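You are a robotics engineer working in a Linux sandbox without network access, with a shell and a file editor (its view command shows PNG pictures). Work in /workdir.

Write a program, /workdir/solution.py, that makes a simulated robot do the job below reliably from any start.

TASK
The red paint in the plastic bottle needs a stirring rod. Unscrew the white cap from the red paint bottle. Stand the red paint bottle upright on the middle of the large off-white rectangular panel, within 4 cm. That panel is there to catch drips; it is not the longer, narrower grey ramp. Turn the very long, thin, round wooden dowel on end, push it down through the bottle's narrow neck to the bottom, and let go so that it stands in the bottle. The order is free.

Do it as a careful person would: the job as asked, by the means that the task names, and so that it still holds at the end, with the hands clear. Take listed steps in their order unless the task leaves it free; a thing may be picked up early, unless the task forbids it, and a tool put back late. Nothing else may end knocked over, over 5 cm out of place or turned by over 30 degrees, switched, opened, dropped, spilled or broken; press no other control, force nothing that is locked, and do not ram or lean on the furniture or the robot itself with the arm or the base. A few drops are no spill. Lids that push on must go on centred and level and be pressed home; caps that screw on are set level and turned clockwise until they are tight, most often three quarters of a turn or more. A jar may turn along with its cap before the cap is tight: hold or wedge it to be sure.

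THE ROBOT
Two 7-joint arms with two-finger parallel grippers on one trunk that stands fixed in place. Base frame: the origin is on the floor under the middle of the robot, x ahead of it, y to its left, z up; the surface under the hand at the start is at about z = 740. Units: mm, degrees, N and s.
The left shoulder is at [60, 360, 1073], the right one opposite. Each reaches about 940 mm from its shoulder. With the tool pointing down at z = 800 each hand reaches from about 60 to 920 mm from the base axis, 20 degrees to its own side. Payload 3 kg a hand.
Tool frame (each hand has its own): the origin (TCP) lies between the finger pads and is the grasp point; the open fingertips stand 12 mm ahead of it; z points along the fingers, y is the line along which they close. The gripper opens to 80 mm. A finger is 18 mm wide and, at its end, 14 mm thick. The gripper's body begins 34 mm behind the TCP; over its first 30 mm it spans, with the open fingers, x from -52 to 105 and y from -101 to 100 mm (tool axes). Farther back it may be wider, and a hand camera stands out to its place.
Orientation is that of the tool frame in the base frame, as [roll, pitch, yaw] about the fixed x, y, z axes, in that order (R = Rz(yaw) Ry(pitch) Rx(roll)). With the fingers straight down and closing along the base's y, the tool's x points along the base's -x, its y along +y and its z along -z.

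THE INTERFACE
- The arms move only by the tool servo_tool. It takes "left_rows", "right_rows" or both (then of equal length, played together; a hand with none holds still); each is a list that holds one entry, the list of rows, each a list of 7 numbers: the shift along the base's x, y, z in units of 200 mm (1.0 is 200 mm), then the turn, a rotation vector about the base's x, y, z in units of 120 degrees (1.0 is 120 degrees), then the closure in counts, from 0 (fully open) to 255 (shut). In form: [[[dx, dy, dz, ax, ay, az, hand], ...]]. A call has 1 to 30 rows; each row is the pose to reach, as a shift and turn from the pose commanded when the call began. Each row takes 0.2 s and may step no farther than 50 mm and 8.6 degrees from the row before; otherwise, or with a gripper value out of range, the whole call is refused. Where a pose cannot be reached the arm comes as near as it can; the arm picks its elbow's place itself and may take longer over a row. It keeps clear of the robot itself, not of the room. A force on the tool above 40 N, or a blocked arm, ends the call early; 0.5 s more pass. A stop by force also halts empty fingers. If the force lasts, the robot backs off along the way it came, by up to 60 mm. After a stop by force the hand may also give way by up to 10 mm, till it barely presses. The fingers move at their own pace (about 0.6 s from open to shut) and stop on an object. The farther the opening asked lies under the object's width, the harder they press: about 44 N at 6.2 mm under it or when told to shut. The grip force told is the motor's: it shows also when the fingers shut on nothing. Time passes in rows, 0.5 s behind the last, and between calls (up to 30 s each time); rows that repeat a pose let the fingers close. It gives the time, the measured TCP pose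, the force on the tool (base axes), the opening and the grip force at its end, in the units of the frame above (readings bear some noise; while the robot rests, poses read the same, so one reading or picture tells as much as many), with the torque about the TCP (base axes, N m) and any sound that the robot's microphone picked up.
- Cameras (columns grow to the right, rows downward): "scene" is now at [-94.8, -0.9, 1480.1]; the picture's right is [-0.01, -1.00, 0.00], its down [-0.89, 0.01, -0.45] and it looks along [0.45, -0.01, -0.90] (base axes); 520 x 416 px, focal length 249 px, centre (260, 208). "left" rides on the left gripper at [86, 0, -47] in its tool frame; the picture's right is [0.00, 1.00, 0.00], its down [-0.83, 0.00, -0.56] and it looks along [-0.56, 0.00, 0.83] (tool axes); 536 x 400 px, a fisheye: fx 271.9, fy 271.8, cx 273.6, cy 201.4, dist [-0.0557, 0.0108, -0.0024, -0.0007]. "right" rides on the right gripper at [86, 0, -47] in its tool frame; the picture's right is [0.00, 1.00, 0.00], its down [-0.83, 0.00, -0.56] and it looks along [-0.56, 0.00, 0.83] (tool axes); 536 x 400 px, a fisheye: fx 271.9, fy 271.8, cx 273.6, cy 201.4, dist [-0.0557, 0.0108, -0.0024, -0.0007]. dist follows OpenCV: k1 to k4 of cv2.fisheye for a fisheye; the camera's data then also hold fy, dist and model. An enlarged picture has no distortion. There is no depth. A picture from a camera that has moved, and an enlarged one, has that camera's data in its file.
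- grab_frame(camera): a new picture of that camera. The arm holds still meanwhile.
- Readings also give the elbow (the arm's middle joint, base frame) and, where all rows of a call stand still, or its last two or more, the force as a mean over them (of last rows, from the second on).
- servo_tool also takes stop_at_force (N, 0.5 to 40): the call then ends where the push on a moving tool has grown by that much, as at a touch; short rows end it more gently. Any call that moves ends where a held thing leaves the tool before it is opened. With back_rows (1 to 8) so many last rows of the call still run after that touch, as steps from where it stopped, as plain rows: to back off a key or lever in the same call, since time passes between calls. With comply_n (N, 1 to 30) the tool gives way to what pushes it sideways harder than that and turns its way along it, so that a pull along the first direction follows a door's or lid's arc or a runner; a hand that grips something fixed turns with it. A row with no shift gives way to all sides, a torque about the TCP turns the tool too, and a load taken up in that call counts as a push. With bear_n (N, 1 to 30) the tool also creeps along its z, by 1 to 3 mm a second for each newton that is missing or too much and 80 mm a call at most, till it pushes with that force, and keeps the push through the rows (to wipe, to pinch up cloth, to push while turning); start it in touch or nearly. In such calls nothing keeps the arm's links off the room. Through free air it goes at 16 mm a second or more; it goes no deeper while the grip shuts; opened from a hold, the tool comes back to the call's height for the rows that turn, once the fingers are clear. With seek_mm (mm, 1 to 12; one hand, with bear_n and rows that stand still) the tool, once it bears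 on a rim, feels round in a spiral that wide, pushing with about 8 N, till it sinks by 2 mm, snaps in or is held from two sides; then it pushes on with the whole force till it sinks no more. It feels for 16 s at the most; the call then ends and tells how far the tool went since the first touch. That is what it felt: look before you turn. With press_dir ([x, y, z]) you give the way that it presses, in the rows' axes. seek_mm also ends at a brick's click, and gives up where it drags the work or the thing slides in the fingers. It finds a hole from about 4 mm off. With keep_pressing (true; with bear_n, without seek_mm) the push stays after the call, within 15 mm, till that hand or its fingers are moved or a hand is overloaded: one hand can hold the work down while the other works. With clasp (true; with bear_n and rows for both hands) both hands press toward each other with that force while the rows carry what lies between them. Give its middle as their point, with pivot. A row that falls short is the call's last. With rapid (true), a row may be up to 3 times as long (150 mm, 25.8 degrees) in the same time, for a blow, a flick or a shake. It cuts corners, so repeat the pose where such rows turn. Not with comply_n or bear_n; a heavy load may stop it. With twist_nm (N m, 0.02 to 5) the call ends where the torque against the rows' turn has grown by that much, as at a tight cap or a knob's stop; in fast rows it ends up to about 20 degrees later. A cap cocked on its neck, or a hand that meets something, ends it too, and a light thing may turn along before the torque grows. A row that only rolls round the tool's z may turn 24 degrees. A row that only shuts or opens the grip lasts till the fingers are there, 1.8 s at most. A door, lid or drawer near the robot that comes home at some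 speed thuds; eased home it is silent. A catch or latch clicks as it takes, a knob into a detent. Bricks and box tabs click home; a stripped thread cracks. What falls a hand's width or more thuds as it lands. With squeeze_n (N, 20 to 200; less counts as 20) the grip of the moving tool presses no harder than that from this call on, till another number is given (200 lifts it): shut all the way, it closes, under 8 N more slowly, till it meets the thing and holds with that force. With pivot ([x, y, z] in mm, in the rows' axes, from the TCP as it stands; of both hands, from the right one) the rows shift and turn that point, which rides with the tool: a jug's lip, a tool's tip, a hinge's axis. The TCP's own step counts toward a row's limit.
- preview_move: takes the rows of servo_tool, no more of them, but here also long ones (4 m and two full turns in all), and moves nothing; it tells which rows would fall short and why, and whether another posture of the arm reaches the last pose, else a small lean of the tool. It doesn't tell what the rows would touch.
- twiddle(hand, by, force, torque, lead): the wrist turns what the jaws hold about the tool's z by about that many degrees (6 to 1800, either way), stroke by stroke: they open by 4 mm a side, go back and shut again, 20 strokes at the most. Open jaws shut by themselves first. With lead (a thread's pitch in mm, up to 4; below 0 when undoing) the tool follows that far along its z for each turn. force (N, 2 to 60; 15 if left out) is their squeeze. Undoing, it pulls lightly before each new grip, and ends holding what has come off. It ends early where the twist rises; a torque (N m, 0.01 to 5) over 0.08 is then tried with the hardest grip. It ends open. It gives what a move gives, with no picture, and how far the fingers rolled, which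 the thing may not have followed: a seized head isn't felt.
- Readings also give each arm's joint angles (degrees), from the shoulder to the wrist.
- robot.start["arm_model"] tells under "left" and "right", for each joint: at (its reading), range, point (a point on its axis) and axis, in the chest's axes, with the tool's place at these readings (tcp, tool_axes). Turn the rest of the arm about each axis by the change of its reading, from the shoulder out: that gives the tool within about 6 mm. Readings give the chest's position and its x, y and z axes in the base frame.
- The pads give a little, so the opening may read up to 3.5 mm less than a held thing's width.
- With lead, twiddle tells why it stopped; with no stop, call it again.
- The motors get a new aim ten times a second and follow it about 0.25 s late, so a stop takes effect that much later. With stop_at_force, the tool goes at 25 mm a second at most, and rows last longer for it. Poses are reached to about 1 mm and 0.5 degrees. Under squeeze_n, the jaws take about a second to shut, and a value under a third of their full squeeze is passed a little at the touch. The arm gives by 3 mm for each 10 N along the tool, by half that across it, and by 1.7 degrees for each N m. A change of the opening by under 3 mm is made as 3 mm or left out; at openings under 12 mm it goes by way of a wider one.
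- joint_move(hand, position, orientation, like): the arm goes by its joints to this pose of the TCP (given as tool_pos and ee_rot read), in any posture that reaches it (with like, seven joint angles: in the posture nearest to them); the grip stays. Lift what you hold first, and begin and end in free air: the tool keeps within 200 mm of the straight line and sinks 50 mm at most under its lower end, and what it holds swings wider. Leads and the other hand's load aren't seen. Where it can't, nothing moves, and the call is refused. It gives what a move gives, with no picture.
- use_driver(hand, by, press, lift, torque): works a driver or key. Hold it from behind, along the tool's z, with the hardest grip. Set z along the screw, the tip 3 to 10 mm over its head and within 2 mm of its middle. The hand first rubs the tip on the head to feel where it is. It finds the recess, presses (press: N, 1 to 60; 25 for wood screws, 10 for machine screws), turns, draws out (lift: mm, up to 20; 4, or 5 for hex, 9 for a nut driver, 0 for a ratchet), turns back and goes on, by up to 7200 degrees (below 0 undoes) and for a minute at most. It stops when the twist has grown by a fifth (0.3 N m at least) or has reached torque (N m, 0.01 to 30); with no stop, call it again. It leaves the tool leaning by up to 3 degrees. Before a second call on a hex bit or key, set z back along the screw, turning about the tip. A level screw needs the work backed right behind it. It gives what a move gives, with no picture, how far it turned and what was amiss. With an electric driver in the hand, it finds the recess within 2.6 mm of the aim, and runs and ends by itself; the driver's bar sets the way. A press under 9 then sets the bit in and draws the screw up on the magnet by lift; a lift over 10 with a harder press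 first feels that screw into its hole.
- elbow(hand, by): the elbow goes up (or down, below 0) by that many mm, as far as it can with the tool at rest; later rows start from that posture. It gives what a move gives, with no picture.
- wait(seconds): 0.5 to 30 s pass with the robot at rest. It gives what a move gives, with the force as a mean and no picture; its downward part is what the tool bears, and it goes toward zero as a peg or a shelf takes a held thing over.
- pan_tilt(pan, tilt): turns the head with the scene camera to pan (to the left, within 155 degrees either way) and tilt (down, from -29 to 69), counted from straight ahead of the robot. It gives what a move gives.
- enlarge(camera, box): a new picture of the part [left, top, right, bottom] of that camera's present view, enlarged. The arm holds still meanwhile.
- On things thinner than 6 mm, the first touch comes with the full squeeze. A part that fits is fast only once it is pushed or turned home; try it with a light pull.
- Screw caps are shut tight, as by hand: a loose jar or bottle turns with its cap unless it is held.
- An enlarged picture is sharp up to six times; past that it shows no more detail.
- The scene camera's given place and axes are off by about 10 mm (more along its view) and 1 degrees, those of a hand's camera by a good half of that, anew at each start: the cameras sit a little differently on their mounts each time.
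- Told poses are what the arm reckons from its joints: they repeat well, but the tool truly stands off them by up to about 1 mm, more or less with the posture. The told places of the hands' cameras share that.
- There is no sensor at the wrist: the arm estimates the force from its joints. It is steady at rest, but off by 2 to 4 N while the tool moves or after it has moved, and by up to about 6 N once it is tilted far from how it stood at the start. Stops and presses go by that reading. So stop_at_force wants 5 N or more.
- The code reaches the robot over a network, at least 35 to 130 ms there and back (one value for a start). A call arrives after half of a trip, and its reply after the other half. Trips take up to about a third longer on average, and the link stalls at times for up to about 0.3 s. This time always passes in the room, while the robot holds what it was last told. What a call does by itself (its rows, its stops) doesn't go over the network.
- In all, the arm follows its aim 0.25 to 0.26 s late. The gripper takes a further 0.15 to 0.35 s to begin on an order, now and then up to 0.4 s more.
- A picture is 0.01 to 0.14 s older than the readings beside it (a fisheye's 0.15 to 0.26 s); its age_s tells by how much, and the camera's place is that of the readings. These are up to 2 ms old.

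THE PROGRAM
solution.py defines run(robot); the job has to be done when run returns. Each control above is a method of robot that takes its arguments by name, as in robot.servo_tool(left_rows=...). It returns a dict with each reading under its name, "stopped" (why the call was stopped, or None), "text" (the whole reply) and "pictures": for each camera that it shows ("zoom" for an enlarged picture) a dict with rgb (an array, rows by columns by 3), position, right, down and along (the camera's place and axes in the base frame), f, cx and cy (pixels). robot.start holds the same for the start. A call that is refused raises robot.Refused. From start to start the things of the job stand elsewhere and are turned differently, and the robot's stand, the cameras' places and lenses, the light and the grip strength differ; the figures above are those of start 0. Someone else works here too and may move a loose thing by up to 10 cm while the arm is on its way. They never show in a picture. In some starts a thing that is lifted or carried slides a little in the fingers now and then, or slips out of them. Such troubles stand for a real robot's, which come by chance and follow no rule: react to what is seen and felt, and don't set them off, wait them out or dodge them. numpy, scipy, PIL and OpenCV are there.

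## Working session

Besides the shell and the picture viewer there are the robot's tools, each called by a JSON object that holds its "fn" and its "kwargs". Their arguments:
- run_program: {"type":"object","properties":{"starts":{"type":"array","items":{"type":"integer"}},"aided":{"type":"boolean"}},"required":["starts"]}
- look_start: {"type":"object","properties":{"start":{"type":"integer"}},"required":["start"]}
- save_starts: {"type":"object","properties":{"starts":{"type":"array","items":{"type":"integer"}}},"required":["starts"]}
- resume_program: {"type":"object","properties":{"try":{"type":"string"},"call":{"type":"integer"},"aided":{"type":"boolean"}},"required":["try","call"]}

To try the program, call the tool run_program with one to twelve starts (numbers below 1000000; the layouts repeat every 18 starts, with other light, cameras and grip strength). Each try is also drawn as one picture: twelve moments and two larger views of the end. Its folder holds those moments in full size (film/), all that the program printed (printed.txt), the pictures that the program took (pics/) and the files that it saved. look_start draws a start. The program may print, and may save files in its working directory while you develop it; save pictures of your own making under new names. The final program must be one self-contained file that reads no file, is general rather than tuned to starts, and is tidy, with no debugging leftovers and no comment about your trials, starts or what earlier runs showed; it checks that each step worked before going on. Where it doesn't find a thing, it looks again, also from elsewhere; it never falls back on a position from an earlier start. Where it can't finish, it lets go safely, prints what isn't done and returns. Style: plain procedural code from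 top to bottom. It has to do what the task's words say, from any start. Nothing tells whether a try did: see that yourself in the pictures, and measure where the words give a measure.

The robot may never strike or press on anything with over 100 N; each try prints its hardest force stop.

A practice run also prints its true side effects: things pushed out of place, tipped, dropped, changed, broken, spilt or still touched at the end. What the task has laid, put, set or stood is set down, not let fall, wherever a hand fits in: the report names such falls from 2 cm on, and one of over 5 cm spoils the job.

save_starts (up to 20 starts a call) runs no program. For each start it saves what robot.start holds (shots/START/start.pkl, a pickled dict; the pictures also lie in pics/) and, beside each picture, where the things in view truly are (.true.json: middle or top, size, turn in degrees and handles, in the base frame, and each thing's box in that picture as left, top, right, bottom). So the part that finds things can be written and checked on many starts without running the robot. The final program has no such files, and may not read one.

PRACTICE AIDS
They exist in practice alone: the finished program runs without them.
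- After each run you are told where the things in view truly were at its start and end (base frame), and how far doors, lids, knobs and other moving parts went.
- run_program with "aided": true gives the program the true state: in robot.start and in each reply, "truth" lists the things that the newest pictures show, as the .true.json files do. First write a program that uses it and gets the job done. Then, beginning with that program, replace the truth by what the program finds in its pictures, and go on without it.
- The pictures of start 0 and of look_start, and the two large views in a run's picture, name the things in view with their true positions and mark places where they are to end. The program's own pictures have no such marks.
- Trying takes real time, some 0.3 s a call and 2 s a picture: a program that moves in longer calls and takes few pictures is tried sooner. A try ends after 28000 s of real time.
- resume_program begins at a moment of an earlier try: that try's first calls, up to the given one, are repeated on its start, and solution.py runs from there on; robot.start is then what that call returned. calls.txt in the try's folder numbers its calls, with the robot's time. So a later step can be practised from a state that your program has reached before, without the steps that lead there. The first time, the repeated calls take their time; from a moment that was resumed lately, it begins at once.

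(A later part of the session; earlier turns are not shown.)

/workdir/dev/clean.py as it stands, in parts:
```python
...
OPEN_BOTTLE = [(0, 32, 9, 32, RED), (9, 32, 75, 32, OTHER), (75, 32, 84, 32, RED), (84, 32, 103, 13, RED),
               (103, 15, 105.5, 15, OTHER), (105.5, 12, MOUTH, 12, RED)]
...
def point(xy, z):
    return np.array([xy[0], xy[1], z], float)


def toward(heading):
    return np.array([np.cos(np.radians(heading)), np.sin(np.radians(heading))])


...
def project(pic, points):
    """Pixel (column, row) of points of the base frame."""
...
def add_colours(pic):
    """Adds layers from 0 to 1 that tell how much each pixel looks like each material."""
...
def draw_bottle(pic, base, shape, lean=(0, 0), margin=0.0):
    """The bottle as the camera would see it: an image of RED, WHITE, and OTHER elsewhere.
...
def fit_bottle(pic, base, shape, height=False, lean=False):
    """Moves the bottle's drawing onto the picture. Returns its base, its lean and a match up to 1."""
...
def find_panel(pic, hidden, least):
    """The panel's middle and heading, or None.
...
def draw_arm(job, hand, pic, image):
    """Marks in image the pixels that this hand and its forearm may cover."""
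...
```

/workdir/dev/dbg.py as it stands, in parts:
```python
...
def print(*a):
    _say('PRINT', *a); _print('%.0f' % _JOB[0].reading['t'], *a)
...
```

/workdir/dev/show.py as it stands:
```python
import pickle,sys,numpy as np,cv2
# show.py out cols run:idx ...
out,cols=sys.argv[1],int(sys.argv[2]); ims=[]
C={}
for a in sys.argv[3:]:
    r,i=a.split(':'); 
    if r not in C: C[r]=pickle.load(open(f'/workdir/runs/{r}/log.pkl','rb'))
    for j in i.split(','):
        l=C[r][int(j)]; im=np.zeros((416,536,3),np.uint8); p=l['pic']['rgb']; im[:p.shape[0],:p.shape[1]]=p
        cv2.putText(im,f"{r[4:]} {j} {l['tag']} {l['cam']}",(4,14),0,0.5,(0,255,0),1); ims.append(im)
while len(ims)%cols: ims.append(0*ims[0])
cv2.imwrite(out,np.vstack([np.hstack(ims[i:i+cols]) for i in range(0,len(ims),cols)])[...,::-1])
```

```bash
cd /workdir; cut -c1-200 runs/013_start1/trace.txt | grep -vE "PIC|fit_bottle" | awk '($1>19 && $1<36) || ($1>58 && $1<97) || $1>157'; echo; cut -c1-210 runs/013_start4/trace.txt | grep -vE "^ *[0-9.]+   [lr] .* $" | sed -E 's/panel\[[^]]*\] t0 //; s/lid\[.*//' | awk '$1>100 || /PRINT|choose|errors/'
```

```text
  20.4   r [334.5, -13.8, 860.6] F[-0.6, 0.5, -0.7] gap 79.9 q 20 6 30 148 -7 25 2  
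  22.1   r [334.5, -13.9, 860.8] F[-0.5, 0.5, -0.7] gap 29.0 q 20 6 30 148 -7 25 2  
  23.2   r [334.1, -13.8, 885.8] F[1.4, 1.1, -7.0] gap 29.0 q 19 2 31 148 -2 29 -1  
  25.9   r [381.9, 7.9, 886.2] F[0.2, 1.8, 0.4] gap 28.3 q 19 9 29 139 -8 32 0  
  28.3   r [381.1, 7.4, 908.7] F[0.8, -0.6, -2.3] gap 0.0 q 18 5 30 139 -4 35 -2 stopped in row 3 (right hand): the held thing left the tool; the commanded pose is now the measured one 
  28.3 PRINT Setback: the right hand lost what it held.
  29.2   l [390.1, 399.7, 1164.9] F[-1.4, 1.6, -0.4] gap 79.9 q -3 -41 -2 142 -1 79 -4  
  30.7   r [381.1, 7.3, 908.6] F[0.9, -0.7, -2.4] gap 6.0 q 18 5 30 139 -4 35 -2  
  31.8   r [381.1, 7.4, 908.6] F[0.7, -0.7, -2.3] gap 24.0 q 18 5 30 139 -4 35 -2  
  32.8   r [380.9, 7.0, 914.8] F[-0.9, 0.8, -2.7] gap 24.0 q 18 4 30 139 -3 36 -3  
  34.1   r [380.8, 7.0, 914.8] F[-1.0, 0.8, -2.7] gap 79.9 q 18 4 30 139 -3 36 -3  
  35.2   r [380.7, 7.1, 1000.0] F[1.0, -0.2, -1.8] gap 79.9 q 18 -5 30 135 4 49 -9  
  58.7   r [475.1, 49.9, 915.5] F[0.3, 0.3, -2.3] gap 79.7 q 19 19 25 119 -12 43 -1  
  59.7   l [390.1, 399.7, 1164.9] F[-1.4, 1.6, -0.8] gap 79.9 q -3 -41 -2 142 -1 79 -4  
  64.5   l [474.4, 252.4, 1080.1] F[-0.7, -0.1, 2.1] gap 79.9 q -8 -21 9 142 43 65 69  
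  67.4   l [474.5, 181.7, 899.5] F[-2.2, -2.0, 2.1] gap 79.9 q -7 23 3 139 85 89 16  
  69.2   l [474.2, 122.2, 809.4] F[-3.0, 0.0, 2.5] gap 79.9 q -3 39 7 132 91 84 8  
  70.6   l [473.5, 100.9, 808.3] F[-4.2, -0.4, 2.1] gap 79.9 q -1 40 8 131 93 83 8  
  72.5   l [473.8, 50.7, 807.6] F[-3.7, -0.6, 2.5] gap 79.9 q 1 41 12 129 99 80 7  
  73.5   l [473.8, 50.7, 798.1] F[-2.5, -0.3, 3.2] gap 79.9 q 1 43 12 128 99 80 7  
  75.1   l [473.8, 50.8, 798.1] F[-2.4, -0.5, 3.2] gap 62.9 q 1 43 12 128 99 80 7  
  75.1 neck_shows  -> False < remove_cap
  76.9   r [473.6, 50.7, 915.0] F[1.7, -0.3, -1.0] gap 79.7 q 19 19 25 119 -12 43 -1  
  78.1   r [473.8, 51.2, 915.2] F[1.0, -0.8, -0.5] gap 59.8 q 19 19 25 119 -12 43 -1  
  80.0   r [473.8, 51.2, 868.8] F[-0.6, -0.2, 0.4] gap 59.8 q 21 24 23 120 -16 38 0  
  81.8   r [473.6, 51.2, 868.7] F[-0.6, 0.2, 0.3] gap 28.8 q 21 24 23 120 -15 38 0  
  85.4   r [473.8, 51.7, 869.7] F[-2.5, -0.2, -1.4] gap 28.8 q 9 27 35 119 -24 40 -63  
  86.5   r [473.9, 50.8, 871.6] F[-2.4, 0.1, -12.9] gap 28.8 q 9 27 35 119 -24 40 -63  
  87.5   r [473.5, 51.6, 869.6] F[-2.3, 0.5, -2.6] gap 28.8 q 9 27 35 119 -24 40 -63  
  88.6   r [473.5, 51.6, 869.7] F[-1.1, 0.7, -2.2] gap 41.8 q 9 27 35 119 -24 40 -63  
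  92.2   r [473.4, 51.3, 869.8] F[0.0, 1.1, -1.2] gap 41.8 q 22 24 23 120 -15 38 0  
  93.8   r [473.5, 51.5, 869.9] F[1.6, 1.1, -1.4] gap 29.0 q 22 24 23 120 -15 38 0  
 157.1   r [374.7, -266.4, 752.8] F[-0.8, -0.1, -0.4] gap 30.0 q 12 18 -3 163 -27 -2 -22 stopped in row 8 (right hand): the force on the tool changed by as much as was asked; the commanded pose now l 
 158.0   r [374.5, -266.5, 752.7] F[-0.3, 0.8, -1.6] gap 30.0 q 12 18 -3 163 -28 -2 -22 stopped in row 2 (right hand): the force on the tool changed by as much as was asked; the commanded pose now l 
 158.0 touch_down (, right, 752.00) -> 0.70 < pick_dowel
 158.0 see_dowel (, [ 374.7 -264.9], 239.91, 50.00, 7) -> ([ 374.8 -265. ], 239.96) < pick_dowel
 159.5   r [374.6, -266.4, 752.8] F[-0.2, 0.9, -1.7] gap 3.8 q 12 18 -3 163 -28 -2 -22  
 161.3   r [374.5, -266.2, 780.0] F[-1.1, 0.4, -3.1] gap 3.8 q 2 11 6 165 -25 3 -25  
 163.5   r [374.0, -266.4, 929.3] F[-0.7, 0.3, -3.4] gap 3.8 q -3 -26 24 167 17 38 -55  
 167.2   r [423.3, -159.8, 954.8] F[1.4, -1.6, -1.3] gap 3.8 q -16 -13 43 147 19 49 27  
 171.0   r [473.8, -53.4, 979.8] F[-0.3, -0.9, -0.7] gap 3.8 q -18 -2 52 137 24 38 105  
 174.7   r [473.8, -62.6, 1078.3] F[0.7, 2.0, -5.0] gap 3.8 q -18 -3 32 144 102 83 38  
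 176.5   r [404.4, -8.9, 1045.2] F[0.5, 0.8, -1.3] gap 3.8 q -11 -7 37 152 113 79 32  
 176.5 find_hanging_dowel  -> (233.86, -0.30) < measure_tip
 178.5   r [473.5, -62.6, 1078.1] F[-0.4, 2.8, -2.2] gap 3.8 q -17 -3 30 144 102 83 38  
 180.2   r [532.3, -20.4, 1044.9] F[-0.2, 2.8, -0.4] gap 3.8 q -13 12 32 131 100 73 35  
 180.2 find_hanging_dowel  -> (296.79, -0.32) < measure_tip
 182.1   r [473.5, -62.7, 1078.1] F[0.9, 3.1, -1.8] gap 3.8 q -16 -3 30 144 102 82 38  
 182.1 measure_tip (, {}, [   0.     9.5 -190.5]) -> [   1.8   11.  -194.3] < insert_dowel
 183.1   r [472.2, -62.6, 1082.1] F[0.4, 3.0, -6.1] gap 3.8 q -16 -5 30 144 102 82 39  
 185.4   r [471.5, 42.0, 1082.3] F[-0.1, 1.3, -2.1] gap 3.8 q -8 2 37 136 111 70 37  
 189.6   r [471.7, 42.3, 1013.4] F[0.7, 0.9, -3.3] gap 3.8 q -10 13 39 135 110 67 27  
 193.7   r [471.9, 42.2, 944.5] F[0.8, 2.0, -2.4] gap 3.8 q -8 25 36 133 108 66 18  
 195.6   r [471.4, 42.4, 937.5] F[0.1, 2.5, -0.7] gap 3.8 q -8 26 36 133 107 66 17 stopped in row 7 (right hand): the force on the tool changed by as much as was asked; the commanded pose now l 
 196.7   r [471.6, 42.5, 937.5] F[0.2, 2.4, -0.2] gap 3.8 q -8 26 36 133 107 66 17 stopped in row 3 (right hand): the force on the tool changed by as much as was asked; the commanded pose now l 
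 196.7 touch_down (, right, 937.90) -> -0.40 < insert_dowel
 197.8   r [471.6, 42.5, 937.5] F[0.0, 2.4, -1.3] gap 9.6 q -8 26 36 133 107 66 17  
 199.0   r [471.6, 42.5, 937.5] F[0.1, 2.4, -1.2] gap 27.6 q -8 26 36 133 107 66 17  
 200.5   r [471.5, -17.5, 947.6] F[-0.5, 3.5, -3.3] gap 27.6 q -13 20 34 138 102 71 19  
 202.8   r [471.8, -48.0, 1090.1] F[-0.2, 1.7, -2.7] gap 27.6 q -12 -16 36 138 72 57 70  
 202.8 find_hanging_dowel  -> (263.56, -0.32) < dowel_stands
 202.8 dowel_stands  -> True < insert_dowel
 204.8   l [473.2, 51.1, 822.2] F[-2.0, 0.5, 1.9] gap 62.6 q 0 38 13 131 99 79 9  
 207.2   l [473.3, 50.8, 847.0] F[-2.7, -0.7, -0.9] gap 62.6 q 0 34 14 133 99 79 11  
 210.4   l [472.6, 114.3, 847.9] F[-2.4, -2.0, -1.3] gap 61.7 q -4 33 9 135 92 84 11  
 213.3   l [471.6, 179.6, 847.7] F[-2.9, -1.4, -0.9] gap 61.7 q -9 32 5 136 84 88 11  
 216.4   l [470.6, 244.8, 847.7] F[-0.9, -1.1, -1.2] gap 61.9 q -13 33 0 134 76 92 11  
 219.4   l [470.0, 309.1, 847.9] F[-2.7, -1.1, -2.2] gap 61.9 q -18 34 -3 131 69 96 12  
 222.3   l [468.1, 373.3, 847.2] F[-3.3, -0.3, 0.3] gap 61.9 q -21 37 -8 126 64 101 13  
 225.3   l [467.9, 438.5, 848.3] F[-2.1, -1.6, -3.1] gap 61.9 q -26 40 -10 119 58 107 14  
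 225.3 see_panel_from_head  -> None < place_bottle
 229.6   l [467.4, 438.5, 838.3] F[-2.8, -0.5, -2.2] gap 61.9 q -26 41 -10 118 58 106 13  
 231.6   l [467.3, 438.6, 831.1] F[-3.2, 0.4, -2.1] gap 61.9 q -26 43 -10 117 58 106 12 stopped in row 8 (left hand): the force on the tool changed by as much as was asked; the commanded pose now li 
 232.7   l [467.7, 438.4, 830.8] F[-4.0, 0.2, 0.1] gap 61.9 q -26 43 -10 117 58 106 12 stopped in row 3 (left hand): the force on the tool changed by as much as was asked; the commanded pose now li 
 232.7 touch_down (, left, 831.65) -> -0.85 < set_down
 233.8   l [467.8, 438.5, 830.7] F[-3.7, 0.7, 0.7] gap 66.7 q -26 43 -10 117 58 106 13  
 234.8   l [467.8, 438.5, 830.7] F[-4.1, 0.7, 1.2] gap 79.7 q -26 43 -10 117 58 106 13  
 236.3   l [467.2, 498.0, 840.7] F[-3.0, -0.7, 1.9] gap 79.7 q -30 45 -12 110 55 111 14  
 238.7   l [467.5, 528.0, 1089.7] F[-0.9, 2.1, 1.0] gap 79.7 q -20 -1 -18 121 36 95 43  
 243.6   l [408.4, 435.7, 1165.3] F[-0.1, 0.4, -1.0] gap 79.7 q -3 -37 -6 139 -4 77 -8  
 243.6 find_panel  -> ([464. 432.], 116) < find_both
 243.6 PRINT The open bottle stands on the panel with the dowel in it.
 243.6 errors ['[-7.5  5.   2.2]', '[-3.5  0.8  5.4]']

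   6.1 choose_place  -> [495. -80.] < survey
 106.7 choose_place  -> [ 425.7 -184.8] < put_cap_down
 114.3 touch_down (, right, 761.00) -> -0.40 < put_cap_down
 119.0 PIC 13 neck_shows<w bottle[495.0, -79.0, 807.0] t0 dowel[450.0, -272.0, 742.0] t90 
 119.0 fit_bottle ({}, [495.7 -79.8 740. ]) -> ([499.8 -69.8 748.1], [0. 0.], 0.91) < neck_shows
 119.0 neck_shows  -> True < remove_cap
 127.1 PIC 14 look_down<search bottle[495.0, -79.0, 806.0] t0 dowel[450.0, -272.0, 742.0] t90 
 127.1 find_dowel  -> ([ 382.1 -393.7], [ 523.1 -146. ]) < search
 127.1 choose_dowel_grip  -> ([ 427.8 -313.3], 240.34, 50.00) < pick_dowel
 133.5 PIC 15 see_dowel<w bottle[495.0, -79.0, 807.0] t0 dowel[450.0, -272.0, 742.0] t90 
 133.5 see_dowel (, [ 427.8 -313.3], 240.34, 50.00, 25) -> ([ 424.4 -316.6], 240.33) < pick_dowel
 136.0 PIC 16 see_dowel<w bottle[495.0, -79.0, 806.0] t0 dowel[450.0, -272.0, 742.0] t90 
 136.0 see_dowel (, [ 424.4 -316.6], 240.33, 50.00, 8) -> ([ 424.7 -316.1], 240.38) < pick_dowel
 140.5 touch_down (, right, 752.00) -> 0.30 < pick_dowel
 140.5 PIC 17 see_dowel<w bottle[495.0, -79.0, 806.0] t0 dowel[450.0, -272.0, 742.0] t90 
 140.5 see_dowel (, [ 424.7 -316.1], 240.38, 50.00, 7) -> ([ 424.8 -316.9], 240.36) < pick_dowel
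 142.0 PIC 18 insert_dowel<attempt bottle[495.0, -79.0, 806.0] t0 dowel[450.0, -272.0, 742.0] t90 
 159.1 PIC 19 measure_tip<w bottle[495.0, -79.0, 806.0] t0 dowel[437.0, -153.0, 993.0] t0 
 159.1 find_hanging_dowel  -> (243.73, -0.18) < measure_tip
 162.6 PIC 20 measure_tip<w bottle[495.0, -79.0, 806.0] t0 dowel[566.0, -143.0, 994.0] t0 
 162.6 find_hanging_dowel  -> (306.36, -0.17) < measure_tip
 164.6 measure_tip (, {}, [   0.     9.5 -190.5]) -> [   0.6   10.5 -191.9] < insert_dowel
 179.2 touch_down (, right, 935.43) -> 0.87 < insert_dowel
 185.6 PIC 21 dowel_stands<w bottle[495.0, -79.0, 806.0] t0 dowel[495.0, -86.0, 884.0] t2 
 185.6 find_hanging_dowel  -> (273.93, -0.06) < dowel_stands
 185.6 dowel_stands  -> True < insert_dowel
 186.9 PIC 22 carry<place_bottle bottle[495.0, -79.0, 831.0] t0 dowel[495.0, -85.0, 909.0] t2 
 186.9 fit_bottle ({}, [495.7 -79.8 765. ]) -> ([496.  -80.  764.7], [-0.2  1. ], 0.93) < carry
 189.6 PIC 23 carry<place_bottle bottle[471.0, -16.0, 832.0] t0 dowel[472.0, -23.0, 910.0] t2 
 189.6 fit_bottle ({}, [472.  -17.3 765. ]) -> ([472.  -17.1 764.8], [-0.2  0.5], 0.93) < carry
 192.4 PIC 24 carry<place_bottle bottle[447.0, 46.0, 832.0] t0 dowel[446.0, 41.0, 910.0] t2 
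 192.4 fit_bottle ({}, [448.   45.5 765. ]) -> ([448.2  45.  765. ], [-0.2  1.5], 0.94) < carry
 195.2 PIC 25 carry<place_bottle bottle[423.0, 109.0, 832.0] t0 dowel[423.0, 103.0, 910.0] t2 
 195.2 fit_bottle ({}, [424. 108. 765.]) -> ([423.8 107.8 764.7], [-0.2  1. ], 0.94) < carry
 195.2 PIC 26 see_panel_from_head<w bottle[423.0, 109.0, 832.0] t0 dowel[423.0, 103.0, 910.0] t2 
 195.2 fit_bottle ({}, [409.5 114.1 764.7]) -> ([424.2 117.6 764.7], [0. 0.], 0.63) < find_bottle
 195.2 fit_bottle ({}, [444.8 123.1 764.7]) -> ([423.2 118.1 764.7], [0. 0.], 0.63) < find_bottle
 195.2 find_panel  -> ([424. 112.], 112) < see_panel_from_head
 195.2 see_panel_from_head  -> ([424. 112.], 112) < place_bottle
 199.0 PIC 27 carry<place_bottle bottle[424.0, 113.0, 832.0] t0 dowel[424.0, 107.0, 910.0] t2 
 199.0 fit_bottle ({}, [424. 112. 765.]) -> ([424.2 111.8 765.2], [0.2 1.2], 0.94) < carry
 204.3 touch_down (, left, 806.54) -> -0.54 < set_down
 215.6 PIC 28 look_down<search bottle[423.0, 113.0, 814.0] t0 dowel[424.0, 107.0, 892.0] t2 
 215.6 fit_bottle ({}, [414.4 111.7 748. ]) -> ([421.4 110.7 748. ], [0. 0.], 0.54) < find_bottle
 215.6 find_panel  -> ([432. 116.], 108) < find_both
 215.6 PRINT The open bottle stands on the panel with the dowel in it.
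 215.6 errors ['[ 8.  -4.  -9.9]', '[-4.7 -6.2  9.8]']
```

```bash
cd /workdir; python3 dev/show.py /tmp/a.png 3 013_start1:20,25,26,27,29,36,37 013_start4:-2,-1
```

```text
(no output)
```

View /tmp/a.png

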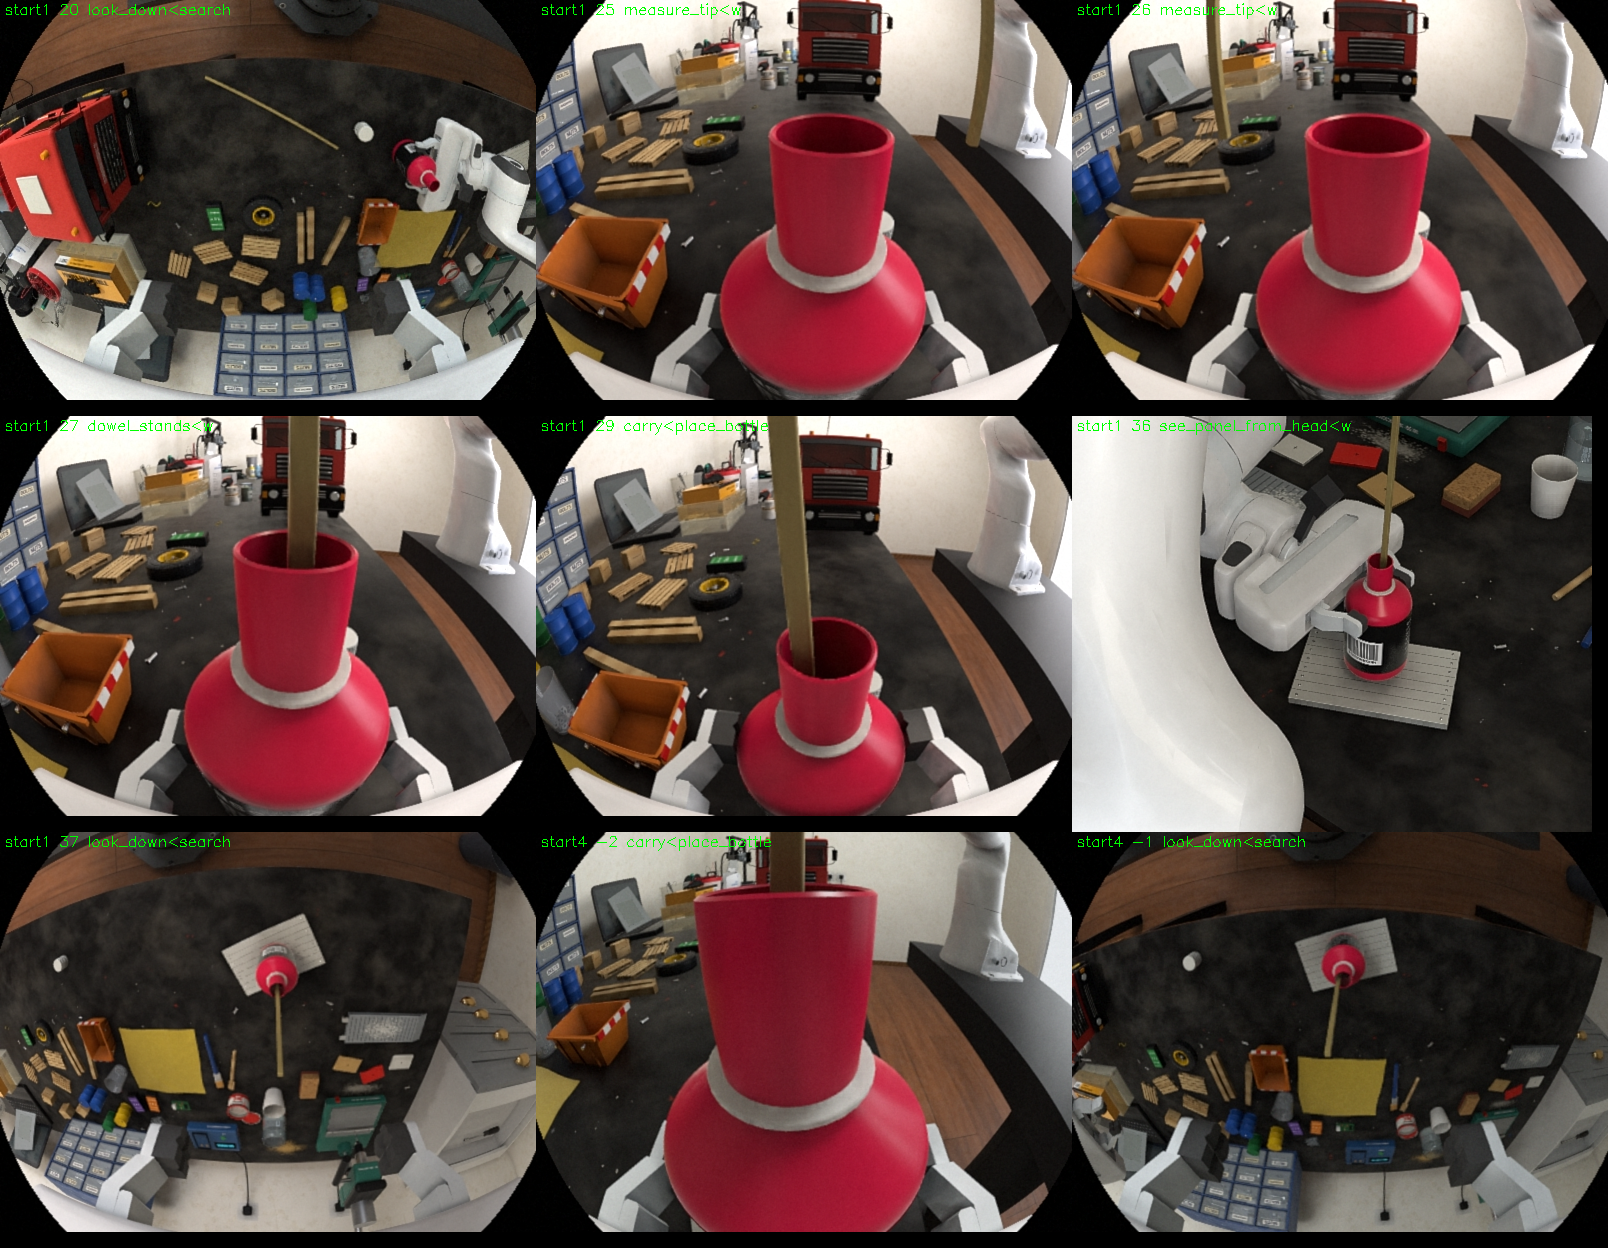

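```bash
cd /workdir/dev; cat > t6.py <<'E'
exec(open('clean.py').read())
import pickle,sys
np.set_printoptions(precision=1,suppress=True,linewidth=170)
ims=[]
for r in sys.argv[1:]:
    L=pickle.load(open(f'../runs/{r}/log.pkl','rb'))
    for l in L:
        if not l['tag'].startswith('see_panel_from_head'): continue
        job=SimpleNamespace(reading=l['st'],bottle=l['bottle'])
        pic=add_colours(l['pic'])
        seen,_,m=fit_bottle(pic,job.bottle,OPEN_BOTTLE)
        pic['position']=pic['position']+job.bottle-seen
        hid=draw_arm(job,'left',pic,draw_bottle(pic,job.bottle,OPEN_BOTTLE,margin=5))
        P=find_panel(pic,hid,0.25)
        T={t['name']:t for t in l['truth'] or []}.get('spare floor panel')
        print(r,'shift',job.bottle-seen,'m %.2f'%m,P,T and (T['centre'],T['yaw']%180))
        im=pic['rgb'].copy(); d=draw_bottle(pic,job.bottle,OPEN_BOTTLE)
        im[cv2.morphologyEx(d,cv2.MORPH_GRADIENT,np.ones((2,2),np.uint8))>0]=(0,255,0)
        im[hid>0]=im[hid>0]*np.array([1,1,0.5])
        if P:
            c=[point(P[0]+a*80*toward(P[1])+b*50*toward(P[1]+90),748) for a,b in((1,1),(1,-1),(-1,-1),(-1,1))]
            cv2.polylines(im,[project(pic,c).round().astype(np.int32)],True,(0,255,255),1)
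        ims.append(np.vstack([im,np.dstack([pic['red']*255,pic['white']*255,pic['white']*255]).astype(np.uint8)]))
cv2.imwrite('/tmp/a.png',np.hstack(ims[:4])[...,::-1])
E
python3 t6.py 013_start1 013_start4
```

```text
013_start1 shift [-19.5  -8.    0. ] m 0.48 (array([456., 428.]), 116) ([465.0, 433.0, 744.0], 115.0)
013_start4 shift [  0.  -10.5   0. ] m 0.63 (array([424., 112.]), 112) ([435.0, 119.0, 744.0], 106.0)
```

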